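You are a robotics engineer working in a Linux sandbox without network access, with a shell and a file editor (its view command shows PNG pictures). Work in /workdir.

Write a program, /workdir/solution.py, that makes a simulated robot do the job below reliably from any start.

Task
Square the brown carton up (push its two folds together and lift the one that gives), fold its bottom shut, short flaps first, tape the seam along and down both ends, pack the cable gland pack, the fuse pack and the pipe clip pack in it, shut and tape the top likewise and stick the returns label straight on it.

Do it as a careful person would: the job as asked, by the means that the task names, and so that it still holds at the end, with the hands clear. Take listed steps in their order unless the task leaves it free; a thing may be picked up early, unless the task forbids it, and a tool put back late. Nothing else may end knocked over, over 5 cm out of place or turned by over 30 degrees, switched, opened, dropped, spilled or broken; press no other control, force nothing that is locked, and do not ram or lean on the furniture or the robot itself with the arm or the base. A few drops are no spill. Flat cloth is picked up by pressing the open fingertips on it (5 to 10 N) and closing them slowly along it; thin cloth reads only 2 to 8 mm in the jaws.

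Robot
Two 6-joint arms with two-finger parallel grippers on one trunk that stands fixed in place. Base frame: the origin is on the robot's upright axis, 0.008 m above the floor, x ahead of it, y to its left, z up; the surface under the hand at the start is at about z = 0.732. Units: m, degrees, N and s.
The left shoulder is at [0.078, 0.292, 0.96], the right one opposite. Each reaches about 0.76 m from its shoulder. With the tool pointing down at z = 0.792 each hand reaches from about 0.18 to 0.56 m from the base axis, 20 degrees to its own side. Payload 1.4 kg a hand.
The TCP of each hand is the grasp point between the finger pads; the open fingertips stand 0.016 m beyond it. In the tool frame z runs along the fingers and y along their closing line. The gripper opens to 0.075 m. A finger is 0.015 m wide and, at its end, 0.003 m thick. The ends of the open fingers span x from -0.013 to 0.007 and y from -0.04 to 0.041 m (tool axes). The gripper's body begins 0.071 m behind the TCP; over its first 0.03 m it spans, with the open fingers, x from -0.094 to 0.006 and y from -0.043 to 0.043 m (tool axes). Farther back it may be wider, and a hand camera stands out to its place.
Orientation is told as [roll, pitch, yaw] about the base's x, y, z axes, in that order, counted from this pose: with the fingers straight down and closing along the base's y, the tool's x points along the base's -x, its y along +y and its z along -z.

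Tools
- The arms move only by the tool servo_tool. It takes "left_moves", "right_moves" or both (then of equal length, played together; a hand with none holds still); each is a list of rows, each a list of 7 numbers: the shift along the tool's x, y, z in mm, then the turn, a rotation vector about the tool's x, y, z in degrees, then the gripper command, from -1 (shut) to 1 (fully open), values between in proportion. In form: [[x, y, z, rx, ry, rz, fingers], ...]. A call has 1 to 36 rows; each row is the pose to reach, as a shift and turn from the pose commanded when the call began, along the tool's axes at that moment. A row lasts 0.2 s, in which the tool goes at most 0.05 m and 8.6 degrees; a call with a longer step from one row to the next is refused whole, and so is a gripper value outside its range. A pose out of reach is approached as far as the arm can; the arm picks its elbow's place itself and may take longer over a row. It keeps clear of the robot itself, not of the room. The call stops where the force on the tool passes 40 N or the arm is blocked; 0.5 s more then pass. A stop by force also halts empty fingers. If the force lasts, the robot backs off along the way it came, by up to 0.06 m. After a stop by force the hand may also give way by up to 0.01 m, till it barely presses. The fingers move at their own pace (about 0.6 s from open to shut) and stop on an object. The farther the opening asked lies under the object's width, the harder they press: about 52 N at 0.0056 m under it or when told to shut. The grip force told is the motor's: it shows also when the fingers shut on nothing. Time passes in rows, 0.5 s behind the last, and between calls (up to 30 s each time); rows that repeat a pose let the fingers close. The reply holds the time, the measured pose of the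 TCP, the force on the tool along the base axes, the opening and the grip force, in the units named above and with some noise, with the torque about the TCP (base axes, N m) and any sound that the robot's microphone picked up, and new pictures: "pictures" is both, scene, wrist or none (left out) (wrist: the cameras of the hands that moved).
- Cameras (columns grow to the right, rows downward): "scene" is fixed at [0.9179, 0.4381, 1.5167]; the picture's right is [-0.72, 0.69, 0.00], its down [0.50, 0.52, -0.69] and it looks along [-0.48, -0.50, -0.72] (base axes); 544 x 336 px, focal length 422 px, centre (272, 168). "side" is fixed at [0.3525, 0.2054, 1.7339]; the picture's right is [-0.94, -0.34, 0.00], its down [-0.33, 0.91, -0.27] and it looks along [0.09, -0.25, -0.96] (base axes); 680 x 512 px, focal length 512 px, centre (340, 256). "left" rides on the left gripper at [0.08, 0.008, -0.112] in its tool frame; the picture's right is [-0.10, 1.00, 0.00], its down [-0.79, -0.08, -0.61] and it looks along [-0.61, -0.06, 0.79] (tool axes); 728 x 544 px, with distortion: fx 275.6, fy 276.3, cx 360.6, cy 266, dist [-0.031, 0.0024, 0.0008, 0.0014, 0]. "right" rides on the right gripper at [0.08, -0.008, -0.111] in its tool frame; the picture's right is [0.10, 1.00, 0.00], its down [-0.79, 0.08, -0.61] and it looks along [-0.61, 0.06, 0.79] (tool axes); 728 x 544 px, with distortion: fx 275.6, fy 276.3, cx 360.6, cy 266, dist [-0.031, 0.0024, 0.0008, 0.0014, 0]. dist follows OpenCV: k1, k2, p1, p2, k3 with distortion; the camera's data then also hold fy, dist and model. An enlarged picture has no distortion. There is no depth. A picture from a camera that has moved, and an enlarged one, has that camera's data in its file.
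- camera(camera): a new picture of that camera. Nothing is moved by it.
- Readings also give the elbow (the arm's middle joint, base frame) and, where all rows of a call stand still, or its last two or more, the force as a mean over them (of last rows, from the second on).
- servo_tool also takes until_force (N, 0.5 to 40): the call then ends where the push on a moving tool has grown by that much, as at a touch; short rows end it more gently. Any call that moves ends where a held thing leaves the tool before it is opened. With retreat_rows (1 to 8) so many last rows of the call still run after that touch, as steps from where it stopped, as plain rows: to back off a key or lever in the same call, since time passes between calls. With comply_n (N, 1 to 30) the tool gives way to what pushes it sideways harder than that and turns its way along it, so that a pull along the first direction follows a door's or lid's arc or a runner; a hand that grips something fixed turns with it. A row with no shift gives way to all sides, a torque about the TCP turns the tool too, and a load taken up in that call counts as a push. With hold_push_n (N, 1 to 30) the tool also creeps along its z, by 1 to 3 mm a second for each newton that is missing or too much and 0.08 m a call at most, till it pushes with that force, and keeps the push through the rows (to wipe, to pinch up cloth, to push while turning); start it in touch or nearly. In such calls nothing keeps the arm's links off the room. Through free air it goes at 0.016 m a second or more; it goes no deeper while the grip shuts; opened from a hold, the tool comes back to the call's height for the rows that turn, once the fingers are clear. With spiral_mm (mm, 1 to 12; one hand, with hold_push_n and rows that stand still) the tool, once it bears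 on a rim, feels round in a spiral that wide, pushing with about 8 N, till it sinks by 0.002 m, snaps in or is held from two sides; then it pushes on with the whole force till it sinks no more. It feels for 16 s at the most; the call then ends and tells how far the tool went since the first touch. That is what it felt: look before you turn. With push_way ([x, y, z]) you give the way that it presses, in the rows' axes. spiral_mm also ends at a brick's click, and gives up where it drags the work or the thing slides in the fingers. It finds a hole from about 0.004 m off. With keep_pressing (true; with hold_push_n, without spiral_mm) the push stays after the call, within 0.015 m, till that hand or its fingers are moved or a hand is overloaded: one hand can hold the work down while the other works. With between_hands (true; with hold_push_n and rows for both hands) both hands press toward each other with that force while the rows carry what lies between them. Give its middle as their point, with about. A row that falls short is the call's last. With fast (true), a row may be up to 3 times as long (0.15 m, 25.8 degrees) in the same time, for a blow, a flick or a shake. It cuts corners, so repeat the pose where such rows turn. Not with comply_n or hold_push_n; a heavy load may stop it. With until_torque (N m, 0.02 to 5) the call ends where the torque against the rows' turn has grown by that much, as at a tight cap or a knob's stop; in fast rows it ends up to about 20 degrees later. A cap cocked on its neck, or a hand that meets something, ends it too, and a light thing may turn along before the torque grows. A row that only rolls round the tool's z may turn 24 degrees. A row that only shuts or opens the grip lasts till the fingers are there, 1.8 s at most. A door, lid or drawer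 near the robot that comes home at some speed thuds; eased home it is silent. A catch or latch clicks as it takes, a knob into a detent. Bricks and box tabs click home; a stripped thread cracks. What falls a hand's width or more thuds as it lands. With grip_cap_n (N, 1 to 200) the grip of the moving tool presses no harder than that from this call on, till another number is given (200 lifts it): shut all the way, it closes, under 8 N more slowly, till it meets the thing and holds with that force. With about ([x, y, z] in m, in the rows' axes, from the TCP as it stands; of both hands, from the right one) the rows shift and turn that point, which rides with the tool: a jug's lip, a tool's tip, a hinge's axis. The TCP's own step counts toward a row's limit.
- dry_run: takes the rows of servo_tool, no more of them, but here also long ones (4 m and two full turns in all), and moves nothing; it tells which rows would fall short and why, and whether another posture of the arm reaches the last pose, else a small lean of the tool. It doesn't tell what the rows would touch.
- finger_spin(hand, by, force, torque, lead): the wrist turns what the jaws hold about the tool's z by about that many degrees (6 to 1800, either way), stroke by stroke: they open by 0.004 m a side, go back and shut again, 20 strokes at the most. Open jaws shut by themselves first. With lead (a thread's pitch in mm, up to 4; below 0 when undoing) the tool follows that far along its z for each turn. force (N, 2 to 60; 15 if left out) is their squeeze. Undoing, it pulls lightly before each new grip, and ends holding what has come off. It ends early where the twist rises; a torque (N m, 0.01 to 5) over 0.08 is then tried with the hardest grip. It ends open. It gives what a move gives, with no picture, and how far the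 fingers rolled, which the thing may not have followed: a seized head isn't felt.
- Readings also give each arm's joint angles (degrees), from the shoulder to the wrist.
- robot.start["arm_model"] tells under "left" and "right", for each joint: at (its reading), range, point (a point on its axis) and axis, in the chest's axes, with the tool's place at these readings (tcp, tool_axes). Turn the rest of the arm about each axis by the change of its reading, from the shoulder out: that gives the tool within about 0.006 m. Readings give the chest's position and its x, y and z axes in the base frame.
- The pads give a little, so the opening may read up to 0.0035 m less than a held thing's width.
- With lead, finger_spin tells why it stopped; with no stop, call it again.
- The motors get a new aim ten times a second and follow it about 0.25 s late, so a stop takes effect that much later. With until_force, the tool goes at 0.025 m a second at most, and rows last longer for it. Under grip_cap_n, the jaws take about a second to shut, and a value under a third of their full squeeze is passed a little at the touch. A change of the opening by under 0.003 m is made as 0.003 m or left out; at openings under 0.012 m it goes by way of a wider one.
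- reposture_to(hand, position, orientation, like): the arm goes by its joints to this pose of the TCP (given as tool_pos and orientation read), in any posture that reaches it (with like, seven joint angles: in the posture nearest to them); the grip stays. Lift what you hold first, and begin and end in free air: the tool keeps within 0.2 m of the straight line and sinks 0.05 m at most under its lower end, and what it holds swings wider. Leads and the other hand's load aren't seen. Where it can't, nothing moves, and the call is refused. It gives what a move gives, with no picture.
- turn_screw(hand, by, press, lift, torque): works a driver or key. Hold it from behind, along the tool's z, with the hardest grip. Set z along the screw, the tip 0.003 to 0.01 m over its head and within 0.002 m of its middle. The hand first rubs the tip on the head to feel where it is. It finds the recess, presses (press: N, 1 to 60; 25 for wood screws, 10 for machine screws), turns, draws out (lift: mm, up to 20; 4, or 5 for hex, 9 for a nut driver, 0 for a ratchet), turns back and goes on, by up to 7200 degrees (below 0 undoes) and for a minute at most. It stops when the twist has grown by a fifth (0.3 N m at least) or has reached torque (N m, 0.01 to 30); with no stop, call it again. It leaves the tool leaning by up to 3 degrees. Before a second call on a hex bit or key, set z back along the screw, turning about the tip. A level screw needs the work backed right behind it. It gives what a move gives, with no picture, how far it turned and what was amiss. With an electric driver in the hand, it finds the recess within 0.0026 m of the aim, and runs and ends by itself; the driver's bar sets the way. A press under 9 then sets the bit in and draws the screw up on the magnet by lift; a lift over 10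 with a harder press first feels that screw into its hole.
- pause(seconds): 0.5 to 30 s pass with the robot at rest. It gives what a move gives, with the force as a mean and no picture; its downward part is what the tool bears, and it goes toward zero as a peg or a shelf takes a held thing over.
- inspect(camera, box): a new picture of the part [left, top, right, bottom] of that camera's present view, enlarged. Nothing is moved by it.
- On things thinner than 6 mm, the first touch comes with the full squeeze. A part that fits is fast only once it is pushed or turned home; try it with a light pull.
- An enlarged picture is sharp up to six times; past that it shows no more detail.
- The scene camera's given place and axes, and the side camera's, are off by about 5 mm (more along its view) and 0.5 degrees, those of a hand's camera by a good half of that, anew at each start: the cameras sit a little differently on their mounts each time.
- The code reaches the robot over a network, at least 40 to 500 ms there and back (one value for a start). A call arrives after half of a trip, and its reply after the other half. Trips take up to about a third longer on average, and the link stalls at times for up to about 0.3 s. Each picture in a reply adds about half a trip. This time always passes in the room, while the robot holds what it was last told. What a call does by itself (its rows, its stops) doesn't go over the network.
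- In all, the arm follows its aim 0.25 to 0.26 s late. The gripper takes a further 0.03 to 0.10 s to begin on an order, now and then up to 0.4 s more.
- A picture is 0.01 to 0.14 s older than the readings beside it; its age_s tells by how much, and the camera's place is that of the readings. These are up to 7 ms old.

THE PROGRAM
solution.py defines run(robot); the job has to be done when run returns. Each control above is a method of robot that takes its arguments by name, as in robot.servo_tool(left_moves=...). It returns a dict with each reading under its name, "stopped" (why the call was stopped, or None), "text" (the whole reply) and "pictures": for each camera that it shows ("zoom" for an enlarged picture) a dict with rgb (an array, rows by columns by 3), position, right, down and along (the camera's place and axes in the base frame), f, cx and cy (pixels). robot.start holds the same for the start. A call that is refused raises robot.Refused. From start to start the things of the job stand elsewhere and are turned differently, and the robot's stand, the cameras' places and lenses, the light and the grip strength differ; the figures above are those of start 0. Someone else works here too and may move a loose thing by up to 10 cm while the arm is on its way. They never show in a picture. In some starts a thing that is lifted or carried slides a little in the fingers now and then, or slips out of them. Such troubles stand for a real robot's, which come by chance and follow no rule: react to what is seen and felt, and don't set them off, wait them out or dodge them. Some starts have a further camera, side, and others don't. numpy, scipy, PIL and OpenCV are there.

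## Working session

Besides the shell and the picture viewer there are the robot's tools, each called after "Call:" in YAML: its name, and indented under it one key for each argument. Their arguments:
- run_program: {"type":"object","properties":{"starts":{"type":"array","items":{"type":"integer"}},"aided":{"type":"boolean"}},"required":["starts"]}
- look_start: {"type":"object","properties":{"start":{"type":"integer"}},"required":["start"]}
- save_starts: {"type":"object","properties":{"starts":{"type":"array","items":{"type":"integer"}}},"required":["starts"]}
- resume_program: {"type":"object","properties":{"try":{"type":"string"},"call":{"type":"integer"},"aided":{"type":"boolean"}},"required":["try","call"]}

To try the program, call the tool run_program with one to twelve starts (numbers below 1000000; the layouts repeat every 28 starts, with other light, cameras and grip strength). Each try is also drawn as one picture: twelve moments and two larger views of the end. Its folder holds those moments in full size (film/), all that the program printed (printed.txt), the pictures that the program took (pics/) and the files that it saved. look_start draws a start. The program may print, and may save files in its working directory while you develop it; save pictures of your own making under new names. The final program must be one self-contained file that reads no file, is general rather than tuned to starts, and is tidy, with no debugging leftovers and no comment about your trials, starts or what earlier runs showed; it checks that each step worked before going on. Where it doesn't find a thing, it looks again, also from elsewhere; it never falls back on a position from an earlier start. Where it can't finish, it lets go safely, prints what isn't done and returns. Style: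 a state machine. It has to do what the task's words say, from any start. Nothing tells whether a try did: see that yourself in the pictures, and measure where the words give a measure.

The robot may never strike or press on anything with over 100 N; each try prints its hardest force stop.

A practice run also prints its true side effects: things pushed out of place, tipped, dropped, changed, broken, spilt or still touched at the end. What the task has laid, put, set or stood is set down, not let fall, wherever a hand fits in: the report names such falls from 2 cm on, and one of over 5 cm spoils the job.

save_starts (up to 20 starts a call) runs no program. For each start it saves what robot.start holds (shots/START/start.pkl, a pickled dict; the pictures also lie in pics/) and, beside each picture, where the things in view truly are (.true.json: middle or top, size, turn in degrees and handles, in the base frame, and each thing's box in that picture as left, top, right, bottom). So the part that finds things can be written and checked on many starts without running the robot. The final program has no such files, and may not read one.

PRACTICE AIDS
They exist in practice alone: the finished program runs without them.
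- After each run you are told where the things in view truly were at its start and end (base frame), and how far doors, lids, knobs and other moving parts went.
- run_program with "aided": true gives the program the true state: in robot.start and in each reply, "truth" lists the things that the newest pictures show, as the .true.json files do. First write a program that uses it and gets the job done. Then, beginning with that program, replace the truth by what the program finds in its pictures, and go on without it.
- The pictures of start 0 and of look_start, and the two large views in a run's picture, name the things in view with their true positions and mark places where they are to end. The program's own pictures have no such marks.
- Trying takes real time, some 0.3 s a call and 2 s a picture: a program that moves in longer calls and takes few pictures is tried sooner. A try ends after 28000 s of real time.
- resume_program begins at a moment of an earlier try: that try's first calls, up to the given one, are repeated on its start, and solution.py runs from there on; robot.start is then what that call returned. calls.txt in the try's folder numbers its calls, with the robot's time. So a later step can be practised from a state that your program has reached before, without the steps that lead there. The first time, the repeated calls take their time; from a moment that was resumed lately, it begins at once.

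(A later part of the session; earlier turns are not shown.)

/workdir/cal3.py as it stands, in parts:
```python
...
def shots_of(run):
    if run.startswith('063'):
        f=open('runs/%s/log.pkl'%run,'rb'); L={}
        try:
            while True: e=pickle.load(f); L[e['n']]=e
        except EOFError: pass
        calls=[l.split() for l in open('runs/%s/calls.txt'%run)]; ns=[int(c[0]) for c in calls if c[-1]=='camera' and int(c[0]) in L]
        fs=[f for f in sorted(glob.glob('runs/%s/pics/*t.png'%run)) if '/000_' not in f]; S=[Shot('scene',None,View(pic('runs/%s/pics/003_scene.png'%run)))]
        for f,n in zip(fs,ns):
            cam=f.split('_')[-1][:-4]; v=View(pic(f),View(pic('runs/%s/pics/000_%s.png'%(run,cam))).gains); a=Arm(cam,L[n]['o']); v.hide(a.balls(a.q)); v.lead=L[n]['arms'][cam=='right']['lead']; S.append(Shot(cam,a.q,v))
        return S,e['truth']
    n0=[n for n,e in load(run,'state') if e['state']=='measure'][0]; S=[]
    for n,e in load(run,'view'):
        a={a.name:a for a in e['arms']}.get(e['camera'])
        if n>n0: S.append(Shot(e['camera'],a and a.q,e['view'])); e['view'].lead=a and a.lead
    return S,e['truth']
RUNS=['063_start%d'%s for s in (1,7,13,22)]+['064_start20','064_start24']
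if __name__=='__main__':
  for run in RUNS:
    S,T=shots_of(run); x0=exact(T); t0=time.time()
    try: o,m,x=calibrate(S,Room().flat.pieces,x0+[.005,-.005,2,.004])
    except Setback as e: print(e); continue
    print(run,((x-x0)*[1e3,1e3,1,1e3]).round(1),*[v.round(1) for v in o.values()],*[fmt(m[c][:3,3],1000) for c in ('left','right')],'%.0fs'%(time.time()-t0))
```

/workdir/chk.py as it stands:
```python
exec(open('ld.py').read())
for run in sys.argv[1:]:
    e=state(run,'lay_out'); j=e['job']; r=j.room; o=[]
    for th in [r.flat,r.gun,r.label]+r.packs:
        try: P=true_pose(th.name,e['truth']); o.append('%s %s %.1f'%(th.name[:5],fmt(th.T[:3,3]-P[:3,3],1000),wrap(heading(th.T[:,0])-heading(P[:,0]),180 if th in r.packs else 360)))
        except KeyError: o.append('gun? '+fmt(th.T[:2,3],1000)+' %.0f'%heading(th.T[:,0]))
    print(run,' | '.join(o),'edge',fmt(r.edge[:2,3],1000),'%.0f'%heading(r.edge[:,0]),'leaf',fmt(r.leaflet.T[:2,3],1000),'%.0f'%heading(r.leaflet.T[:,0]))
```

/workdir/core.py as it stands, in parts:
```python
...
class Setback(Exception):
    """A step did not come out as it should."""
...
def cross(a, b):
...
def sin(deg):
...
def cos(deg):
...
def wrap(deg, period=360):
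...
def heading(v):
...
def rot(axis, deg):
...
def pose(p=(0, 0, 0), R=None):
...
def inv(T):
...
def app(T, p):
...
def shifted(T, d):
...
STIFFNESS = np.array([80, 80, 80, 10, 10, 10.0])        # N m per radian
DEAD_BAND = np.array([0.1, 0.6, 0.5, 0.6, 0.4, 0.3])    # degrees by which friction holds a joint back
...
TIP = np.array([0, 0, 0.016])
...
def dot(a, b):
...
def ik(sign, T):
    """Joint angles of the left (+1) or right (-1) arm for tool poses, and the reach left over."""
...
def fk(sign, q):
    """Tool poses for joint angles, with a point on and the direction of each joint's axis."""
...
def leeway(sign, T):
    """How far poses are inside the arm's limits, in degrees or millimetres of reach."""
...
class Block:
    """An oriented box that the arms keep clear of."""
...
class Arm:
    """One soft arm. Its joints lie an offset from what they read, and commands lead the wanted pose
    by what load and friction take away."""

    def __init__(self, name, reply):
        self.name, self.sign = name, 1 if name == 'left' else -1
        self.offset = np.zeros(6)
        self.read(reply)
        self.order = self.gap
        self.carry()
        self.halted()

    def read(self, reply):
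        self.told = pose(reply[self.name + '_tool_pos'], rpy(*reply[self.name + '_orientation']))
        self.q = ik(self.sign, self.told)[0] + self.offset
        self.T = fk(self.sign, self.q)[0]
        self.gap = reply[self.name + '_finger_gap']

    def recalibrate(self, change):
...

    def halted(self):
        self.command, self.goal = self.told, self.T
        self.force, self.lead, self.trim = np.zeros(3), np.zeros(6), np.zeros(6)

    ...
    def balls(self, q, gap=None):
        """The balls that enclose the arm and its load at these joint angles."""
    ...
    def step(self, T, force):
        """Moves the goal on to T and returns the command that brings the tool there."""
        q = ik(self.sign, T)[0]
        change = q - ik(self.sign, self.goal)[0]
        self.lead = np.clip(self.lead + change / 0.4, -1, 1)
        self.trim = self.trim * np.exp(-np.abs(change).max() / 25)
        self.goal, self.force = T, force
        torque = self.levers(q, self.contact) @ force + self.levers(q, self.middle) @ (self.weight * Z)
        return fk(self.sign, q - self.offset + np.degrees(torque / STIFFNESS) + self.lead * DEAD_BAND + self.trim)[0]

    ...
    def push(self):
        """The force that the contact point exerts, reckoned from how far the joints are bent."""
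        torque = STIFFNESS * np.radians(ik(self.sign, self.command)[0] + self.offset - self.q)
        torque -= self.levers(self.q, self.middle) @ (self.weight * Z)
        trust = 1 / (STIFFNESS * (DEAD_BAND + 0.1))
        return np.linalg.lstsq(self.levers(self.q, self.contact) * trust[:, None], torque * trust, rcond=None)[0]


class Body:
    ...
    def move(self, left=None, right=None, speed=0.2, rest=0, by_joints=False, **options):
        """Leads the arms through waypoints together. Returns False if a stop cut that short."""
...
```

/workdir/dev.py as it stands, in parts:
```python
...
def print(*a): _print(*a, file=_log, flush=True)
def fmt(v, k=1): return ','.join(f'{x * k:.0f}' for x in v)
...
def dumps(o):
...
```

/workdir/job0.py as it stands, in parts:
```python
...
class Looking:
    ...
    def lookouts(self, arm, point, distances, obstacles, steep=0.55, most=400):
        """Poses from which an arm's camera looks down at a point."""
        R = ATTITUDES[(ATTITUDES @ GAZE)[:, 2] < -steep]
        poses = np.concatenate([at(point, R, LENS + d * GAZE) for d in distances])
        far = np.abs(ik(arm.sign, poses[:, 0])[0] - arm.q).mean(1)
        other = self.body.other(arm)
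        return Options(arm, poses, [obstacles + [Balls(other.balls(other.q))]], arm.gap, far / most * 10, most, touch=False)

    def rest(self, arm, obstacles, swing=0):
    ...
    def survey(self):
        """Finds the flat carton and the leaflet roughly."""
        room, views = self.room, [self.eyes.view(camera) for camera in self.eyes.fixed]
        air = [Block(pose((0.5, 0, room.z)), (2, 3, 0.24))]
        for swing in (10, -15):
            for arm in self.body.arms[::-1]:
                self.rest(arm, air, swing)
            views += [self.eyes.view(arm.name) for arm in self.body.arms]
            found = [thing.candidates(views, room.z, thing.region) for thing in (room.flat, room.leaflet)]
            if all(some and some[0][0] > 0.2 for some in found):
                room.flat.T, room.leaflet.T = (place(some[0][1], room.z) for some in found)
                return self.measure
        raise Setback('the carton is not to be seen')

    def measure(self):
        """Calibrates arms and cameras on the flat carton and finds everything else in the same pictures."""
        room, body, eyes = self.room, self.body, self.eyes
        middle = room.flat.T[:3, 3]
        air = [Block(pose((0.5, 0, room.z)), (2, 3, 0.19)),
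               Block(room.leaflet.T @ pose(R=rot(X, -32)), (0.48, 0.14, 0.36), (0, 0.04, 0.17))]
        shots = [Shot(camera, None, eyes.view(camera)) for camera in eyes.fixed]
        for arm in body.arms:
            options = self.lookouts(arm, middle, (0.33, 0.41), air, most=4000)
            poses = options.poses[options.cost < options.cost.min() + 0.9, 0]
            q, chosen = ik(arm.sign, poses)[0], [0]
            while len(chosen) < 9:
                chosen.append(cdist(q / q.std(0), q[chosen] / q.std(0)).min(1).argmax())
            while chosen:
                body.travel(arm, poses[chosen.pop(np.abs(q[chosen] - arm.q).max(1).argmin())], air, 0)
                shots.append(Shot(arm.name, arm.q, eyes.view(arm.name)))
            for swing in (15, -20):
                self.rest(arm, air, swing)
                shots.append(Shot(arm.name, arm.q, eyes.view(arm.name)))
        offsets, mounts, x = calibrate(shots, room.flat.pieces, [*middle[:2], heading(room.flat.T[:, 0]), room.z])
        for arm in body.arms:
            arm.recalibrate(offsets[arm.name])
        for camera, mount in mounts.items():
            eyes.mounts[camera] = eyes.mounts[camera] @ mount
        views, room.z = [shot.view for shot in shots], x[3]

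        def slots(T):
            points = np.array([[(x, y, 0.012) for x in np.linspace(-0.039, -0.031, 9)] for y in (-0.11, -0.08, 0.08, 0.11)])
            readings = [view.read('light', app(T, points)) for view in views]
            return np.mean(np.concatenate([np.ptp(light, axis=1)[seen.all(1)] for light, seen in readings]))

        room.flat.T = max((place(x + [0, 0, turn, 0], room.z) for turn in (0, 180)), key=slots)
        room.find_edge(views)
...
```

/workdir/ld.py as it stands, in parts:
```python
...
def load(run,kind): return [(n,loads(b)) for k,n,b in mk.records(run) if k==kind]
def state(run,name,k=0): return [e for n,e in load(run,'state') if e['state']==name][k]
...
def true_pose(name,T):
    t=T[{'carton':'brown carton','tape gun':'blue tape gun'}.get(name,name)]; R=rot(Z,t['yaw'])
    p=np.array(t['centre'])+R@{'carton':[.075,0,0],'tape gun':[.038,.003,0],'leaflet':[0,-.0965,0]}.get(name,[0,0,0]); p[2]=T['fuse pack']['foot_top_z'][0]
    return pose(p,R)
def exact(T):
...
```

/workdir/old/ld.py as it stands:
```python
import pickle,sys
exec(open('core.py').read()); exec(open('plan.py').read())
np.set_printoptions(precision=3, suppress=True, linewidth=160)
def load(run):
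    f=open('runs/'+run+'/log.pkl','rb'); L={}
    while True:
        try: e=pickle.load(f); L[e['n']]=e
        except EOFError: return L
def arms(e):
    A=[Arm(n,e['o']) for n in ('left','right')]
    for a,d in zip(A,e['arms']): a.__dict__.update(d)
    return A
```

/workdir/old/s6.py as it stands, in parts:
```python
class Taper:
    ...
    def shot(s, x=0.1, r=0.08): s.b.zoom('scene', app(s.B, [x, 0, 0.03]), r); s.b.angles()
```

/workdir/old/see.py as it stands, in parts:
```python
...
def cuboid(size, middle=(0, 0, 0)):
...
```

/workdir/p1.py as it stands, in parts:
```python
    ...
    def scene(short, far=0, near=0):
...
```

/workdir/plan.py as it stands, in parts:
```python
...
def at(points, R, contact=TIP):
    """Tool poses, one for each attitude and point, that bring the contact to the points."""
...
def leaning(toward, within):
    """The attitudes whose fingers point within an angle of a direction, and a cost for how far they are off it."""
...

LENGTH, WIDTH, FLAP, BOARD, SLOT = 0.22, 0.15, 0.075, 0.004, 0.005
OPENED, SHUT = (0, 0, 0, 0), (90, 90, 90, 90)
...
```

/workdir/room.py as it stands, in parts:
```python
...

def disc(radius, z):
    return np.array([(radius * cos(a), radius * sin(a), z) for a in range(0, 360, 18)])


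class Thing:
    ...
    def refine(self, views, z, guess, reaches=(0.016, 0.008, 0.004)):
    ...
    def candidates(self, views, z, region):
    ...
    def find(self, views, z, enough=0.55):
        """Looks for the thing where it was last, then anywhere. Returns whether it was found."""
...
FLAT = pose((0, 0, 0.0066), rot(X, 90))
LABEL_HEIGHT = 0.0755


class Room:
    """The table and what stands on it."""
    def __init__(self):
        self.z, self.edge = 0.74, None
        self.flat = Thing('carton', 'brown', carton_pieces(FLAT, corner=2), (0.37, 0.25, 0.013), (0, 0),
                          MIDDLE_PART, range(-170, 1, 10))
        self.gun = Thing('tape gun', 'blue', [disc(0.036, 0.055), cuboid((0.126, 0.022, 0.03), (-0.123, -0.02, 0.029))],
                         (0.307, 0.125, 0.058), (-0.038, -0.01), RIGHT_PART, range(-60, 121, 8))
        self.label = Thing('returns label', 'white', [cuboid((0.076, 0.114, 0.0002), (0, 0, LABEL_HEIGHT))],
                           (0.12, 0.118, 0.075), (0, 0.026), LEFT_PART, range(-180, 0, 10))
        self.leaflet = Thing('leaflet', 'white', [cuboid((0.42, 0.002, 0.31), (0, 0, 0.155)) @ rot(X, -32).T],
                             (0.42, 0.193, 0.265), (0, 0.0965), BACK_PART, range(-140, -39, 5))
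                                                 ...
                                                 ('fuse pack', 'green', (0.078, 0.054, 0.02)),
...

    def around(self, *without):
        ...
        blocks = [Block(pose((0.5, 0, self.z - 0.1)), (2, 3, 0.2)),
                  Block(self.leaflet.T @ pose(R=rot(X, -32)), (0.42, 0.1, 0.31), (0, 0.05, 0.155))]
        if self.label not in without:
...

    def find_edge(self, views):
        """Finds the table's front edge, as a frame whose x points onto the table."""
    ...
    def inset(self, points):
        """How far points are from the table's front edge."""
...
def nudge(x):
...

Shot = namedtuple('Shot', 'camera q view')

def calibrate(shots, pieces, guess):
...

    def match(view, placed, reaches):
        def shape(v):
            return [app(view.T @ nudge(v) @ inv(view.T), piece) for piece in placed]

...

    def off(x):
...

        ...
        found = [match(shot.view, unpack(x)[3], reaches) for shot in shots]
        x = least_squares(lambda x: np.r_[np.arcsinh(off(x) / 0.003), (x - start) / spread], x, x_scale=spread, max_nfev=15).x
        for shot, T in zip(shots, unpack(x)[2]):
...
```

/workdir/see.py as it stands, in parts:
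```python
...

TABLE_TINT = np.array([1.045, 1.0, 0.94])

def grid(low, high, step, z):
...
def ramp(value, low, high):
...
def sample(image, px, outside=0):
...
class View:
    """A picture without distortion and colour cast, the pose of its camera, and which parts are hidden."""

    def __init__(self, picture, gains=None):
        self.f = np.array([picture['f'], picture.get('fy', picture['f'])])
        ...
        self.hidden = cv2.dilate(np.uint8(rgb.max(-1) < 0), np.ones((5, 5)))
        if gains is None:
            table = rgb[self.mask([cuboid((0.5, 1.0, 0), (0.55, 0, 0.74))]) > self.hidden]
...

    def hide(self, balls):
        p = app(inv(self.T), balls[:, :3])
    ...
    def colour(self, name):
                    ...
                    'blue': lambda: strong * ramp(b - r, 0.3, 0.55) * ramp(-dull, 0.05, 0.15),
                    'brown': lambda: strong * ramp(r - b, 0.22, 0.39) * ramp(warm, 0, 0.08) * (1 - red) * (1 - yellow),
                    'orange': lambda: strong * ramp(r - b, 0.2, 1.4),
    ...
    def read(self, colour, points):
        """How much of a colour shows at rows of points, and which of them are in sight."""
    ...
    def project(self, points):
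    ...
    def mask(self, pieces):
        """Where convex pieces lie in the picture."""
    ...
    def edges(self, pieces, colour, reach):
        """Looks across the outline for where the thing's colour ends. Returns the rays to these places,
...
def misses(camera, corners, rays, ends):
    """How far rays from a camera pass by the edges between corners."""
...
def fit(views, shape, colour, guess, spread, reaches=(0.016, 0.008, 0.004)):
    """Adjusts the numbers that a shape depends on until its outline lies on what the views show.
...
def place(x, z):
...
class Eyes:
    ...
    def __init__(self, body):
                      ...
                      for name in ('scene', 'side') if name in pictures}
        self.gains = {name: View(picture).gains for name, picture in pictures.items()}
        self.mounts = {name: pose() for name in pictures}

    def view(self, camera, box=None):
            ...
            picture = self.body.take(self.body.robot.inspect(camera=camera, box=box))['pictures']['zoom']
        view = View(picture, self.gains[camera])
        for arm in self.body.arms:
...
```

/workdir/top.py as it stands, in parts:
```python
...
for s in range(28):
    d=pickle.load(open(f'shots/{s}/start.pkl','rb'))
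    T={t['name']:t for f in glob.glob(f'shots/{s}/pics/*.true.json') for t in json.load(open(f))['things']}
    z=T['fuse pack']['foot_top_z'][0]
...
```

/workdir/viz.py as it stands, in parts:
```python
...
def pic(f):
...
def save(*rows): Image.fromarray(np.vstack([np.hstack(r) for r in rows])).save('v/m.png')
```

```bash
cd /workdir && python3 - <<'EOF'
s=open('see.py').read()
s=s.replace("TABLE_TINT = np.array([1.045, 1.0, 0.94])","TABLE_COLOUR, CARD_COLOUR = np.array([63.0, 60, 55]), np.array([185.0, 150, 108])")
s=s.replace("def __init__(self, picture, gains=None):","def __init__(self, picture, gains=(1, 1, 1), tint=0):")
a=s.index("        if gains is None:"); b=s.index("    def hide(")
s=s[:a]+'''        self.gains, self.tint = np.float32(gains), tint
        self.rgb = cv2.GaussianBlur(rgb.clip(0), (0, 0), 0.7) * self.gains
        self.colours = {}

    def balance(self, card=None):
        """Evens out brightness and colour cast, by the table or better by a patch of the carton. Returns
        the gains that do it and how brown the table looks then."""
        table = self.rgb[self.mask([cuboid((0.5, 1.0, 0), (0.55, 0, 0.74))]) > self.hidden]
        patch = self.rgb[self.mask([] if card is None else [card]) > self.hidden]
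        if len(table) > 500:
            table = table[table.sum(1).argsort()[len(table) // 6:len(table) // 2]].mean(0)
            gains = CARD_COLOUR / np.median(patch, 0) if len(patch) > 100 else np.sqrt(TABLE_COLOUR / table)
            gains = np.float32(gains * TABLE_COLOUR.sum() / (gains @ table))
            self.gains, self.tint = self.gains * gains, max(0, (gains * table) @ [1, 0, -1])
            self.rgb, self.colours = self.rgb * gains, {}
        return self.gains, self.tint

'''+s[b:]
s=s.replace("""'brown': lambda: strong * ramp(r - b, 0.22, 0.39) * ramp(warm, 0, 0.08) * (1 - red) * (1 - yellow),""","""'brown': lambda: (ramp(self.rgb[..., 0] - self.rgb[..., 2] - self.tint, 6, 20) * (1 - red) * (1 - yellow)
                                      * ramp(r - b, 0.26, 0.4) * ramp(warm, 0.02, 0.1)),""")
s=s.replace("""        self.gains = {name: View(picture).gains for name, picture in pictures.items()}
""","""        self.tones = {name: () for name in pictures}
""").replace("View(picture, self.gains[camera])","View(picture, *self.tones[camera])")
open('see.py','w').write(s)
s=open('job0.py').read()
a=s.index("        room, views = self.room, [self.eyes"); b=s.index("        raise Setback('the carton is not to be seen')")
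s=s[:a]+'''        room, eyes = self.room, self.eyes
        air = [Block(pose((0.5, 0, room.z)), (2, 3, 0.24))]
        for swing in (10, -25):
            for arm in self.body.arms[::-1]:
                self.rest(arm, air, swing)
            views = {camera: eyes.view(camera) for camera in eyes.tones}
            for view in views.values():
                view.balance()
            found = [thing.candidates(list(views.values()), room.z, thing.region) for thing in (room.flat, room.leaflet)]
            if all(some and some[0][0] > 0.2 for some in found):
                room.flat.T, room.leaflet.T = (place(some[0][1], room.z) for some in found)
                eyes.tones = {camera: view.balance(app(room.flat.T, cuboid((0.3, 0.18, 0)))) for camera, view in views.items()}
                return self.measure
'''+s[b:]
open('job0.py','w').write(s)
s=open('cal3.py').read()
s=s.replace("pic('runs/%s/pics/003_scene.png'%run)","pic(sorted(glob.glob('runs/%s/pics/*scene.png'%run))[1])").replace(",View(pic('runs/%s/pics/000_%s.png'%(run,cam))).gains)",")")
s=s.replace("RUNS=","""_so=shots_of
def shots_of(run):
    S,T=_so(run)
    for s in S: s.view.tint=0; s.view.balance(app(true_pose('carton',T),cuboid((.3,.18,0))))
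    return S,T
RUNS=""")
s=s[:s.index("if __name__")]+'''if __name__=='__main__':
  import collections; E=collections.defaultdict(list); P=Room().flat.pieces; P0=np.concatenate(P); DATA={}
  for run in RUNS:
    S,T=shots_of(run); x0=exact(T); placed=[app(place(x0,x0[3]),p) for p in P]; sh=[]; V=[]
    for s in S:
        view=s.view; shape=lambda v:[app(view.T @ nudge(v) @ inv(view.T), piece) for piece in placed]
        v,share=fit([view], shape, 'brown', np.zeros(6), [0.02] * 3 + [6] * 3, (0.04, 0.02, 0.008, 0.004)); sh.append(share)
        rays,ends,n=view.edges(shape(v),'brown',.004); m=misses(view.T,np.concatenate(shape(v)),rays,ends)
        if share>.6:
            for a,e in zip(m,ends): E[tuple(e)].append(a)
            ok=abs(m)<.002
            if s.q is not None: g=1 if s.camera=='left' else -1; V.append(dict(sign=g,q=s.q,M=inv(fk(g,s.q)[0])@view.T,rays=rays[ok],ends=ends[ok],lead=view.lead,m=m[ok]))
    print(run,fmt(sh,100)); DATA[run]=x0,V
  pickle.dump(DATA,open('cal.pkl','wb'))
  for e,m in sorted(E.items()):
        if len(m)>250: print(fmt(P0[e[0]],1000),'>',fmt(P0[e[1]],1000),len(m),(1000*np.percentile(m,[15,50,85])).round(1))
'''
open('cal3.py','w').write(s)
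EOF
time python3 cal3.py
```

```text
063_start1 80,100,100,96,96,99,100,100,100,99,99,100,100,99,99,98,99,99,98,99,98,99,99,99,100
063_start7 78,94,100,99,98,99,95,98,100,100,100,91,100,100,100,100,99,80,100,99,100,99,91,100,100
063_start13 100,99,99,95,95,100,100,98,99,100,99,100,100,100,100,99,100,95,98,85,90,99,96,100,99
063_start22 98,95,100,97,100,100,99,100,85,99,99,100,100,99,100,100,99,89,99,98,98,99,100,100,100
064_start20 96,95,99,99,99,99,96,100,97,99,98,97,39,99,99,99,99,98,99,100,100,94,95,95
064_start24 99,100,100,99,99,100,99,100,100,90,100,100,37,99,90,95,99,100,97,89,93,98,100,100
183,-122,5 > 38,-122,0 490 [-0.6  0.1  1. ]
185,50,13 > 185,-50,13 1831 [-0.3  0.1  0.3]
182,-126,9 > -33,-126,9 1422 [-0.4 -0.2  0.1]
182,-50,13 > 182,-126,13 1238 [-0.2  0.1  0.5]
182,-126,13 > -33,-126,13 1951 [-0.7 -0.3  0.1]
-33,126,9 > 182,126,9 342 [-0.5 -0.3 -0.1]
182,126,13 > 182,50,13 1269 [-0.1  0.3  1. ]
-33,126,13 > 182,126,13 4431 [-0.4 -0.1  0.1]
-185,-47,8 > -185,47,8 1042 [-0.5 -0.1  0.2]
-38,-122,13 > -183,-122,8 534 [-0.3  0.1  0.4]
-183,-122,8 > -183,-47,8 718 [-0.2  0.1  0.4]
-183,47,8 > -183,122,8 849 [0.  0.3 0.9]
-183,122,8 > -38,122,13 2371 [-0.2  0.1  0.2]
-185,-50,-0 > -185,50,-0 818 [-0.9 -0.5 -0.2]
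33,-126,4 > -182,-126,4 891 [-0.4  0.1  0.5]
-182,-126,-0 > -182,-50,-0 569 [0.4 0.8 1.4]
33,-126,-0 > -182,-126,-0 2415 [-0.3  0.   0.6]
-182,126,4 > 33,126,4 707 [-0.4  0.1  0.6]
-182,50,-0 > -182,126,-0 462 [0.5 0.9 1.4]
-182,126,-0 > 33,126,-0 390 [-0.1  0.2  2.8]
real	0m20.162s
user	0m20.106s
sys	0m0.551s
```

```bash
cd /workdir && sed -i 's/0.075, 0.004, 0.005$/0.075, 0.004, 0.006/' plan.py && python3 cal3.py >/dev/null && cat > cal2.py <<'EOF'
exec(open('ld.py').read())
DATA=pickle.load(open('cal.pkl','rb')); P0=np.concatenate(Room().flat.pieces)
def grav(sign,q):
    T,P,A=fk(sign,q)
    ms=[(1.5,(P[1]+P[2])/2,2),(1.0,(P[2]+P[3])/2,3),(0.45,(P[3]+P[4])/2+0.05*sign*A[4],4),(0.4,P[4],5),(0.8,app(T,[-0.035,0,-0.1]),6)]
    t=np.zeros(6)
    for m,p,n in ms: t[:n]+=dot(cross(A[:n],p-P[:n]),-9.81*m*Z)
    return t
groups=dict(off=[1.5]*6,mount=[.003]*3+[.3]*3,flex=[.01,.3,.3,1,1,1],sgn=[.01,.3,.3,1,1,1],back=[.5]*6,scale=[.02]*6,base=[.003]*3+[.3]*3)
def jfit(run,use,known=False,sig=.003):
    x0,V=DATA[run]
    for d in V: d['g']=grav(d['sign'],d['q'])
    prior=np.concatenate([groups[u] for u in use]*2+[[.0002,.0002,.08,.0003] if known else [.05,.05,10,.01]])
    def res(x):
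        c=app(place(x0+x[-4:],x0[3]+x[-1]),P0); o=[]
        for sign,xs in zip((1,-1),x[:-4].reshape(2,-1,6)):
            p={u:np.zeros(6) for u in groups}; p.update(zip(use,xs)); S=pose([.06,.3*sign,.96]); W=[d for d in V if d['sign']==sign]
            q,g,l,M=(np.array([d[k] for d in W]) for k in ('q','g','lead','M'))
            Ts=S@nudge(p['base'])@inv(S)@fk(sign,q+p['off']+p['flex']*g+p['sgn']*np.tanh(g/.05)+p['back']*l+p['scale']*(q-[0,40,90,0,90,0]))[0]@M@nudge(p['mount'])
            o+=[misses(T,c,d['rays'],d['ends'])-d['m'] for T,d in zip(Ts,W)]
        return np.concatenate(o)
    r=least_squares(lambda x:np.r_[res(x)/sig,x/prior],np.zeros(len(prior)),x_scale=prior)
    return 1000*np.sqrt(np.mean(res(r.x)**2)),r.x
if __name__=='__main__':
  for use in ([],['flex'],['sgn'],['back'],['scale'],['base'],['flex','sgn','back'],list(groups)[2:]):
    R=[jfit(run,['off','mount']+use) for run in DATA]; K=[jfit(run,['off','mount']+use,True)[0] for run in DATA]
    print(use,np.round([r[0] for r in R],2),np.round(K,2),*[fmt(r[1][-4:]*[1e3,1e3,10,1e3]) for r in R])
EOF
time python3 cal2.py
```

```text
[] [0.96 1.36 1.2  1.17 1.31 1.18] [1.35 1.52 1.62 1.41 2.02 1.52] 1,-12,-7,-4 -2,6,12,-4 8,8,13,-1 -6,-5,-5,0 -12,7,10,-2 0,10,15,-1
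['flex'] [0.87 1.13 1.1  1.05 1.07 1.03] [1.05 1.18 1.17 1.12 1.77 1.1 ] 0,-15,-9,-2 -1,1,8,-4 5,6,11,3 -7,-3,-4,2 -14,5,9,3 -1,6,9,-0
['sgn'] [0.84 1.24 1.13 1.13 1.24 1.12] [1.21 1.4  1.58 1.33 1.99 1.43] 1,-11,-7,-5 -1,6,12,-4 8,9,14,-1 -6,-5,-5,-0 -12,8,12,-3 -1,10,15,-1
['back'] [0.72 1.07 1.01 1.01 0.9  0.78] [0.91 1.21 1.07 1.12 1.52 1.16] 0,-10,-6,-3 -1,5,12,-5 5,3,8,-1 -5,-4,-4,2 -11,7,9,1 2,9,15,-1
['scale'] [0.87 1.13 1.08 1.03 1.03 1.05] [0.96 1.16 1.13 1.11 1.65 1.11] -0,-13,-7,-1 -2,0,7,-0 3,6,11,4 -8,-2,-1,4 -15,10,12,6 -2,7,11,2
['base'] [0.88 1.22 1.05 1.   1.16 1.06] [0.88 1.22 1.05 1.   1.16 1.06] 2,-11,-5,-0 -0,8,13,2 7,7,12,2 -6,-4,-5,5 -11,7,12,3 1,7,11,2
['flex', 'sgn', 'back'] [0.53 0.82 0.77 0.84 0.73 0.62] [0.72 0.86 0.82 0.95 1.36 0.74] -0,-14,-9,-1 -2,1,8,-2 5,6,9,3 -8,-3,-3,6 -14,6,9,4 1,7,11,-2
['flex', 'sgn', 'back', 'scale', 'base'] [0.4  0.64 0.63 0.69 0.56 0.39] [0.4  0.65 0.63 0.71 0.58 0.4 ] -0,-10,-5,2 -3,4,11,-1 5,7,10,2 -9,-0,-1,7 -13,8,12,4 0,8,11,3
real	0m58.637s
user	1m48.898s
sys	0m0.499s
```

```bash
cd /workdir && export OMP_NUM_THREADS=1 && python3 - <<'EOF'
s=open('cal2.py').read()
s=s.replace("base=[.003]*3+[.3]*3)","base=[.006]*3+[.3]*3,link=[.003]*4+[.3,.3])")
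s=s.replace("""            o+=[misses""","""            _,J,A=fk(sign,q); k=p['link']; Ts[:,:3,3]+=k[0]*(J[:,2]-J[:,1])/.264+k[1]*(J[:,3]-J[:,2])/.252+k[2]*(J[:,4]-J[:,3])/.074+k[3]*A[:,1]
            o+=[misses""")
s=s[:s.index("if __name__")]+'''if __name__=='__main__':
  for use in (['back','base'],['back','link'],['back','flex','base'],['back','flex','link'],['back','flex','base','link'],['back','flex','base','scale']):
    K=[jfit(run,['off','mount']+use,True) for run in DATA]; print(use,np.round([k[0] for k in K],2))
    if use==['back','flex','base','link']:
        P=np.array([k[1][:-4].reshape(2,-1,6) for k in K]).reshape(12,-1,6)
        for i,u in enumerate(['off','mount']+use):
            f=[1e3]*3+[1]*3 if u in('mount','base') else 1e3 if u=='link' else 1; print('   ',u,(P[:,i].mean(0)*f).round(2),(P[:,i].std(0)*f).round(2))
'''
open('cal2.py','w').write(s)
EOF
python3 cal2.py
```

```text
['back', 'base'] [0.62 0.88 0.87 0.88 0.78 0.63]
['back', 'link'] [0.64 0.94 0.87 0.97 1.26 0.7 ]
['back', 'flex', 'base'] [0.49 0.79 0.76 0.78 0.67 0.55]
['back', 'flex', 'link'] [0.58 0.82 0.79 0.93 1.22 0.58]
['back', 'flex', 'base', 'link'] [0.47 0.69 0.7  0.73 0.62 0.48]
    off [ 0.29  0.29 -0.02  0.42  0.79  0.9 ] [0.47 0.84 1.04 2.44 1.49 2.07]
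    mount [ 0.12 -0.8  -1.05 -0.05  0.02  0.03] [1.92 2.23 2.85 0.23 0.11 0.14]
    back [-0.14 -0.06 -0.03 -0.03 -0.02 -0.04] [0.05 0.05 0.09 0.17 0.08 0.06]
    flex [-0.    0.05  0.03  0.3   0.3   0.36] [0.   0.04 0.08 0.16 0.35 0.5 ]
    base [ 4.23  0.76 -3.45 -0.2  -0.58  0.  ] [6.91 2.67 2.11 0.2  0.21 0.02]
    link [-1.95  0.65 -3.13  0.36 -0.   -0.  ] [2.32 1.39 2.52 0.81 0.   0.  ]
['back', 'flex', 'base', 'scale'] [0.43 0.69 0.69 0.72 0.59 0.45]
```

```bash
cd /workdir && export OMP_NUM_THREADS=1 && python3 - <<'EOF'
s=open('cal2.py').read()
s=s.replace("def jfit(run,use,known=False,sig=.003):\n    x0,V=DATA[run]","def jfit(run,use,known=False,sig=.003,flex0=0,back0=0,sel=None):\n    x0,V=DATA[run]; V=[d for d in V if sel is None or sel(d)]")
s=s.replace("def res(x):","def res(x,work=False):").replace("p['flex']*g","(p['flex']+flex0)*g").replace("p['back']*l","(p['back']+back0)*l")
s=s.replace("            Ts=S@","            if work: q=WORK[sign]; g=np.array([grav(sign,k) for k in q]); l=0; M=pose(); p['mount']=np.zeros(6)\n            Ts=S@")
s=s.replace("            o+=[misses","            if work: o.append(app(place(x0,x0[3])@inv(place(x0+x[-4:],x0[3]+x[-1])),(Ts@pose(TIP))[:,:3,3])); continue\n            o+=[misses")
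s=s.replace("**2)),r.x","**2)),r.x,res(r.x,True)").replace("groups=dict(","groups=dict(").replace("base=[.006]*3+[.3]*3","base=[.004]*3+[.15]*3").replace("link=[.003]*4","link=[.002]*4")
s=s[:s.index("if __name__")]+'''WORK={}
for g in (1,-1):
    P=at([(.42,-.1+.08*g,.76),(.48,-.1+.08*g,.92),(.45,.35*g,.76)],leaning(-Z,60)[0]).reshape(-1,4,4); P=P[leeway(g,P)>10]; WORK[g]=ik(g,P[::len(P)//30])[0]
if __name__=='__main__':
  print(np.percentile(WORK[1],[5,50,95],axis=0).round(), np.percentile([d['q'] for r in DATA.values() for d in r[1]],[5,50,95],axis=0).round())
  ref=[jfit(run,['off','mount','back','flex','base','link'],sig=.005)[2] for run in DATA]; F=np.array([0,.04,.04,.3,.3,.3]); Bk=np.array([-.14,-.05,0,0,0,0])
  for use,k in (([],{}),(['base'],{}),(['base'],dict(sig=.008)),(['base'],dict(sig=.008,flex0=F)),(['base'],dict(sig=.008,flex0=F,back0=Bk)),(['base','link'],dict(sig=.008,flex0=F,back0=Bk)),(['base','flex'],dict(sig=.008,back0=Bk))):
    K=[jfit(run,['off','mount']+use,**k) for run in DATA]; d=1000*np.concatenate([a[2]-b for a,b in zip(K,ref)]); print(use,list(k),np.round([k[0] for k in K],2),d.mean(0).round(1),d.std(0).round(1))
'''
open('cal2.py','w').write(s)
EOF
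python3 cal2.py
```

```text
[[ -22.   26.   47.  -23.   43. -100.]
 [  28.   46.   92.   34.   90.  -17.]
 [  54.   62.  135.   72.  134.   98.]] [[ -23.  -29.   40.  -30.   31. -108.]
 [  31.   22.  106.   38.   88.   -0.]
 [  77.   57.  162.   77.  140.  107.]]
[] [] [0.96 1.36 1.2  1.17 1.31 1.18] [-0.7  0.3  2.6] [2.  1.4 1.9]
['base'] [] [0.89 1.23 1.07 1.02 1.17 1.08] [-0.1  0.4  1.8] [1.6 1.4 1.8]
['base'] ['sig'] [0.93 1.28 1.14 1.11 1.23 1.15] [-0.4  0.3  2.3] [1.6 1.3 1.7]
['base'] ['sig', 'flex0'] [0.9  1.28 1.17 1.02 1.15 1.09] [-0.2  0.   2.5] [1.3 1.3 1.8]
['base'] ['sig', 'flex0', 'back0'] [0.72 1.11 1.08 0.95 0.99 0.87] [ 0.1 -0.1  1.5] [1.1 1.3 1.7]
['base', 'link'] ['sig', 'flex0', 'back0'] [0.68 0.99 1.03 0.92 0.89 0.8 ] [-0.4  0.1  1.5] [0.9 1.  1.5]
['base', 'flex'] ['sig', 'back0'] [0.68 1.   1.   0.91 0.93 0.79] [-0.1  0.1  0.5] [0.9 0.8 1.2]
```

```bash
cd /workdir && export OMP_NUM_THREADS=1 && python3 - <<'EOF'
s=open('core.py').read()
a=s.index("        self.q = ik(self.sign, self.told)[0] + self.offset"); b=s.index("    def halted")
s=s[:a]+'''        self.T = self.truly(self.told)
        self.q = ik(self.sign, self.T)[0]
        self.gap = reply[self.name + '_finger_gap']

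    def truly(self, told):
        return shifted(fk(self.sign, ik(self.sign, told)[0] + self.offset)[0], self.shift)

    def as_told(self, T):
        return fk(self.sign, ik(self.sign, shifted(T, -self.shift))[0] - self.offset)[0]

    def calibrate(self, offset, shift):
        goal, self.offset, self.shift = self.as_told(self.goal), offset, shift
        self.T, self.goal = self.truly(self.told), self.truly(goal)
        self.q = ik(self.sign, self.T)[0]

'''+s[b:]
s=s.replace("        self.offset = np.zeros(6)\n","        self.offset, self.shift = np.zeros(6), np.zeros(3)\n")
s=s.replace("Its joints lie an offset from what they read, and commands lead the wanted pose\n    by what","Its joints and its foot lie a little off what is told of them, and commands lead\n    the wanted pose by what")
s=s.replace("return fk(self.sign, q - self.offset + np.degrees(torque / STIFFNESS) + self.lead * DEAD_BAND + self.trim)[0]","return self.as_told(fk(self.sign, q + np.degrees(torque / STIFFNESS) + self.lead * DEAD_BAND + self.trim)[0])")
s=s.replace("ik(self.sign, self.command)[0] + self.offset - self.q)","ik(self.sign, self.command)[0] - ik(self.sign, self.told)[0])")
open('core.py','w').write(s)
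s=open('room.py').read()
a=s.index("Shot = namedtuple"); b=s.index("    def match(")
s=s[:a]+'''Shot = namedtuple('Shot', 'camera tool view')


def calibrate(shots, pieces, guess):
    """Finds the errors of the arms and of the camera mounts under which all shots show the flat carton in
    one place. Returns them with that place (x, y, yaw, z), and corrects the shots' views."""
    signs, cameras = {'left': 1, 'right': -1}, sorted({shot.camera for shot in shots})
    spread = np.array([1, 1, 1, 2, 2, 2, 0.004, 0.004, 0.004] * 2 + [0.003, 0.003, 0.004, 0.4, 0.4, 0.4] * len(cameras)
                      + [0.05, 0.05, 10, 0.01])
    x = start = np.r_[np.zeros(len(spread) - 4), guess]
    seats = np.array([inv(shot.tool) @ shot.view.T for shot in shots])
    taken = {name: [shot.camera == name for shot in shots] for name in signs}
    joints = {name: ik(signs[name], np.array([shot.tool for shot in shots])[taken[name]])[0] for name in signs}

    def unpack(x):
        errors = {name: (v[:6], v[6:]) for name, v in zip(signs, x[:18].reshape(2, 9))}
        mounts = {camera: nudge(v) for camera, v in zip(cameras, x[18:-4].reshape(-1, 6))}
        tools = np.tile(pose(), (len(shots), 1, 1))
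        for name, (offset, shift) in errors.items():
            tools[taken[name]] = pose(shift) @ fk(signs[name], joints[name] + offset)[0]
        poses = tools @ seats @ [mounts[shot.camera] for shot in shots]
        return errors, mounts, poses, app(place(x[-4:], x[-1]), pieces)

'''+s[b:]
s=s.replace("return [app(view.T @ nudge(v) @ inv(view.T), piece) for piece in placed]","return app(view.T @ nudge(v) @ inv(view.T), placed)")
s=s.replace("np.arcsinh(off(x) / 0.003)","np.arcsinh(off(x) / 0.005)")
open('room.py','w').write(s)
s=open('job0.py').read()
s=s.replace("Shot(camera, None,","Shot(camera, pose(),").replace("Shot(arm.name, arm.q,","Shot(arm.name, arm.told,").replace("offsets, mounts, x =","errors, mounts, x =").replace("arm.recalibrate(offsets[arm.name])","arm.calibrate(*errors[arm.name])")
s=s.replace("""        for camera, mount in mounts.items():
            eyes.mounts[camera] = eyes.mounts[camera] @ mount
""","        eyes.mounts = mounts\n")
s=s.replace("""        far = np.abs(ik(arm.sign, poses[:, 0])[0] - arm.q).mean(1)
""","""        poses = poses[ik(arm.sign, poses[:, 0])[0][:, 1] > -20]
        far = np.abs(ik(arm.sign, poses[:, 0])[0] - arm.q).mean(1)
""").replace("(0.33, 0.41), air, most","(0.28, 0.34, 0.41), air, most")
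open('job0.py','w').write(s)
s=open('cal3.py').read()
s=s.replace("Shot('scene',None","Shot('scene',pose()").replace("Shot(cam,a.q,","Shot(cam,a.told,").replace("a and a.q,","a.told if a else pose(),")
open('cal3.py','w').write(s[:s.index('if __name__')])
EOF
cat > t.py <<'EOF'
exec(open('cal3.py').read()); ims=[]
for run in ['064_start20','064_start24','063_start7']:
    S,T=shots_of(run); x0=exact(T); t0=time.time(); r=Room()
    o,m,x=calibrate(S,r.flat.pieces,x0+[.005,-.005,2,.004]); V=[s.view for s in S]; W=place(x0,x0[3])@inv(place(x,x[3])); z=x0[3]
    for v in V: v.T=W@v.T
    print(run,time.time()-t0)
    for th in [r.gun,r.label,r.leaflet]+r.packs:
        th.find(V,z,.2); sh=th.refine(V,z,[*th.T[:2,3],heading(th.T[:,0])])[0]
        try: P=true_pose(th.name,T); print('  ',th.name,round(sh,2),fmt(app(inv(P),th.T[:3,3]),1000),wrap(heading(th.T[:,0])-heading(P[:,0]),180).round(1))
        except KeyError: pass
    g=[*r.gun.T[:2,3],heading(r.gun.T[:,0]),.036,.055,.126,.022,.03,-.123,-.02,.029]
    x,sh=fit(V,lambda x:[app(place(x,z),p) for p in (disc(x[3],x[4]),cuboid(x[5:8],x[8:]))],'blue',g,[.02,.02,10]+[.01]*8); print('  gun',sh,x.round(4)); G=place(x,z)
    g=[*r.leaflet.T[:2,3],heading(r.leaflet.T[:,0]),.42,.31,32]
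    x,sh=fit(V,lambda x:[app(place(x,z),cuboid((x[3],.002,x[4]),(0,0,x[4]/2))@rot(X,-x[5]).T)],'white',g,[.02,.02,10,.01,.02,5]); print('  leaf',sh,x)
    v=min(V,key=lambda v:np.linalg.norm(v.T[:2,3]-G[:2,3])+(1-v.read('blue',app(G,[[(0,0,.05),(.1,-.05,.03),(-.18,0,.03)]]))[1].mean()))
    for h in (.055,):
        im=sample(v.rgb,v.project(app(G,grid((-.21,-.1),(.14,.08),.0006,h))))[::-1].clip(0,255).astype('u1').copy()
        for p in [(0,0),(.105,-.0555),(-.085,-.02)]: cv2.circle(im,(int((p[0]+.21)/.0006),int((.08-p[1])/.0006)),2,(0,255,0),-1)
        ims.append(im)
save(ims)
EOF
python3 t.py
```

```text
064_start20 3.090174913406372
   tape gun 0.71 -4,7,0 3.6
   returns label 0.66 -4,-0,0 -0.4
   leaflet 0.66 0,0,0 1.0
   cable gland pack 0.8 4,-2,0 -1.2
   fuse pack 0.52 3,4,0 -0.1
   pipe clip pack 0.56 2,3,0 0.4
  gun 0.8291666666666667 [ 0.616 -0.309 29.856  0.037  0.053  0.126  0.02   0.029 -0.124 -0.027  0.03 ]
  leaf 0.8053237981724275 [  0.696   0.178 -77.754   0.425   0.302  30.344]
064_start24 3.0698232650756836
   tape gun 0.61 -4,9,0 5.1
   returns label 0.78 -1,-1,0 -0.1
   leaflet 0.55 1,0,0 0.2
   cable gland pack 0.84 1,2,0 0.5
   fuse pack 0.61 -1,-0,0 -0.2
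   pipe clip pack 0.83 1,-1,0 -0.5
  gun 0.6820428336079077 [  0.507  -0.524 -20.529   0.036   0.054   0.125   0.02    0.027  -0.124  -0.031   0.03 ]
  leaf 0.6751515151515152 [  0.728  -0.283 -97.915   0.42    0.303  29.506]
063_start7 3.4126744270324707
   tape gun 0.65 -3,7,0 4.4
   returns label 0.71 -0,-5,0 0.4
   leaflet 0.45 -2,3,0 -0.3
   cable gland pack 0.9 0,1,0 0.7
   fuse pack 0.83 -1,-0,0 -0.2
   pipe clip pack 0.66 3,1,0 -0.9
  gun 0.6985172981878089 [ 0.541 -0.534  3.445  0.037  0.054  0.127  0.02   0.029 -0.124 -0.029  0.03 ]
  leaf 0.5997040325564188 [  0.677  -0.195 -82.362   0.423   0.303  29.099]
```

View /workdir/v/m.png

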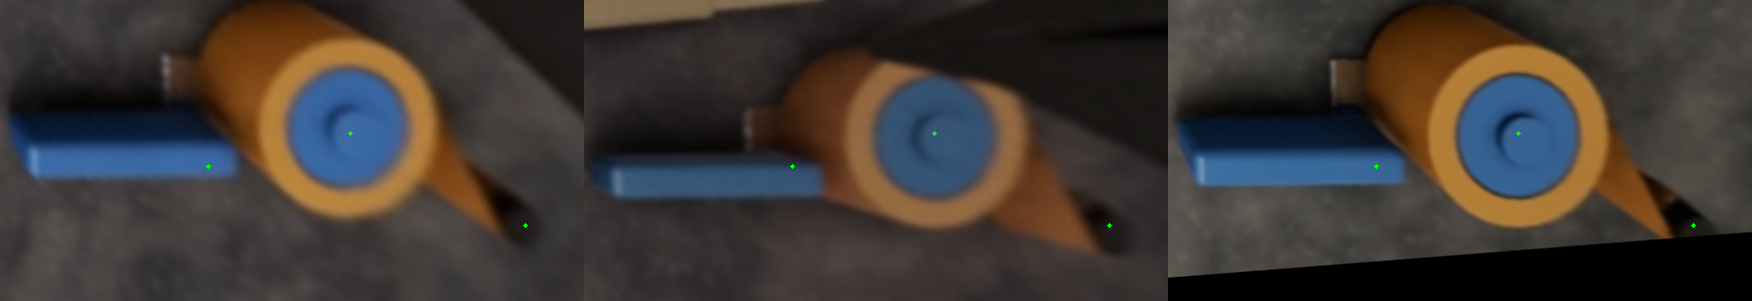

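```bash
cd /workdir && export OMP_NUM_THREADS=1 && python3 - <<'EOF'
s=open('room.py').read()
s=s.replace("""def disc(radius, z):
    return np.array([(radius * cos(a), radius * sin(a), z) for a in range(0, 360, 18)])""","""def disc(radius, middle):
    return np.array([(radius * cos(a), radius * sin(a), 0) for a in range(0, 360, 18)]) + middle""")
s=s.replace("""[disc(0.036, 0.055), cuboid((0.126, 0.022, 0.03), (-0.123, -0.02, 0.029))],
                         (0.307, 0.125, 0.058), (-0.038, -0.01),""","""[HUB, HANDLE], (0.307, 0.125, 0.058), (-0.038, -0.003),
                        """)
s=s.replace("LABEL_HEIGHT = 0.0755\n","LABEL_HEIGHT = 0.0755\nHUB, HANDLE = disc(0.0365, (-0.001, 0.009, 0.054)), cuboid((0.126, 0.02, 0.029), (-0.125, -0.02, 0.03))\nSLANT = pose(R=rot(X, -29.5))\n")
s=s.replace("[cuboid((0.42, 0.002, 0.31), (0, 0, 0.155)) @ rot(X, -32).T]","[app(SLANT, cuboid((0.42, 0.002, 0.303), (0, 0, 0.1515)))]").replace("pose(R=rot(X, -32))","SLANT")
open('room.py','w').write(s)
s=open('job0.py').read().replace("pose(R=rot(X, -32))","SLANT"); open('job0.py','w').write(s)
EOF
cat > lay.py <<'EOF'
exec(open('ld.py').read()); import json
L={}
for s in range(28):
    T={t['name']:t for f in glob.glob(f'shots/{s}/pics/*.true.json') for t in json.load(open(f))['things']}
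    d=pickle.load(open(f'shots/{s}/start.pkl','rb')); r=Room(); A=[Arm(n,d) for n in ('left','right')]; r.z=z=T['fuse pack']['foot_top_z'][0]
    if 'brown carton' not in T:
        a,b=(np.array(T['brown carton %s wall'%k]['centre']) for k in ('left','back')); T['brown carton']=dict(centre=[*(a+(b-a)*35/185)[:2],z+.002],yaw=heading(b-a))
    x0=exact(T); r.flat.T=place(x0,z); placed=app(r.flat.T,r.flat.pieces); V=[]
    for c,p in d['pictures'].items():
        v=View(p)
        for a in A: v.hide(a.balls(a.q))
        v.balance(app(r.flat.T,cuboid((.3,.18,0))))
        x,sh=fit([v],lambda x:app(v.T@nudge(x)@inv(v.T),placed),'brown',np.zeros(6),[.01]*3+[3]*3,(.04,.02,.008,.004))
        if sh>.6: v.T=v.T@inv(nudge(x))
        if sh>.6 or c in('scene','side'): V.append(v)
    r.find_edge(V)
    for th in [r.label]+r.packs: th.T=true_pose(th.name,T)
    for th in (r.gun,r.leaflet): th.find(V,z,0.0)
    L[s]=r; f=lambda t:fmt(t[:2,3],100)+',%.0f'%heading(t[:,0])
    print(s,'flat',f(r.flat.T),'gun',f(r.gun.T),'leaf',f(r.leaflet.T),'label',f(r.label.T),'edge %.0f/%.0f'%(-100*r.inset([0,-.12,0])/r.edge[0,0],heading(r.edge[:,0])),'in',fmt([r.inset(t.T[:3,3]) for t in (r.flat,r.gun,r.leaflet,r.label)],100))
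open('lay.pkl','wb').write(dumps(L))
EOF
python3 lay.py
```

```text
0 flat 51,-14,-12 gun 53,-48,4 leaf 71,-16,-106 label 57,17,-117 edge 26/-7 in 25,31,45,27
1 flat 55,-17,-66 gun 70,-48,10 leaf 76,-5,-87 label 56,24,-76 edge 32/-1 in 23,39,44,23
2 flat 41,-23,-107 gun 46,-55,-12 leaf 74,-25,-95 label 58,18,-85 edge 24/-7 in 18,27,51,30
3 flat 49,-31,-118 gun 49,-62,7 leaf 72,-29,-93 label 58,8,-93 edge 26/-3 in 23,25,46,31
4 flat 49,-21,-99 gun 53,-52,1 leaf 71,-17,-92 label 62,13,-97 edge 27/-9 in 23,31,44,30
5 flat 49,-18,-91 gun 61,-45,18 leaf 79,-25,-83 label 64,10,-100 edge 13/0 in 36,49,66,52
6 flat 50,-13,-94 gun 70,-36,35 leaf 84,-9,-86 label 67,22,-63 edge 11/1 in 38,59,73,56
7 flat 44,-19,-62 gun 54,-54,4 leaf 67,-20,-83 label 58,11,-60 edge 26/4 in 17,25,41,33
8 flat 28,-12,-118 gun 23,-61,-40 leaf 53,-32,-117 label 65,-1,-126 edge 10/5 in 19,9,41,56
9 flat 51,3,-61 gun 69,-40,0 leaf 72,-2,-81 label 64,27,-52 edge 32/13 in 22,30,41,40
10 flat 45,-19,-86 gun 53,-57,6 leaf 71,-27,-93 label 57,10,-72 edge 24/5 in 21,26,46,35
11 flat 49,-9,-92 gun 51,-43,5 leaf 70,-12,-85 label 63,23,-91 edge 25/-7 in 23,30,45,33
12 flat 39,-8,-67 gun 62,-39,21 leaf 65,-2,-94 label 53,29,-100 edge 24/3 in 15,36,41,31
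13 flat 47,-14,-61 gun 59,-46,5 leaf 74,-11,-75 label 57,20,-78 edge 27/8 in 19,27,47,35
14 flat 47,-27,-83 gun 62,-63,27 leaf 69,-19,-96 label 61,17,-98 edge 32/-2 in 16,32,37,28
15 flat 47,-16,-91 gun 58,-51,37 leaf 69,-9,-90 label 57,21,-63 edge 26/7 in 21,27,43,34
16 flat 48,-22,-111 gun 62,-56,99 leaf 79,-15,-88 label 62,8,-99 edge 29/-2 in 20,35,50,32
17 flat 49,-4,-73 gun 63,-34,34 leaf 82,-10,-94 label 61,27,-113 edge 27/-3 in 21,37,54,32
18 flat 46,-18,-101 gun 43,-54,-2 leaf 71,-25,-102 label 63,13,-102 edge 27/-11 in 20,24,46,31
19 flat 48,-18,-93 gun 64,-50,22 leaf 63,-13,-87 label 56,20,-91 edge 26/-1 in 22,39,37,29
20 flat 46,-9,-68 gun 62,-32,29 leaf 70,18,-78 label 50,36,-74 edge 26/13 in 20,30,49,33
21 flat 42,-8,-69 gun 62,-41,-9 leaf 69,-0,-102 label 54,35,-82 edge 14/-1 in 28,49,55,40
22 flat 40,-6,-83 gun 66,-46,31 leaf 67,-4,-100 label 55,25,-97 edge 25/7 in 15,36,42,34
23 flat 51,1,-111 gun 51,-39,11 leaf 71,-5,-89 label 55,31,-88 edge 25/2 in 26,25,46,31
24 flat 43,-22,-105 gun 51,-53,-20 leaf 73,-28,-98 label 70,8,-109 edge 26/-13 in 19,33,49,38
25 flat 38,-24,-102 gun 47,-64,20 leaf 68,-31,-100 label 70,-0,-101 edge 12/1 in 25,34,55,58
26 flat 45,-17,-8 gun 48,-63,-6 leaf 66,-26,-89 label 56,10,-89 edge 13/1 in 33,34,53,44
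27 flat 53,-31,-96 gun 52,-64,-7 leaf 80,-41,-92 label 78,-4,-106 edge 40/-13 in 17,23,45,35
```

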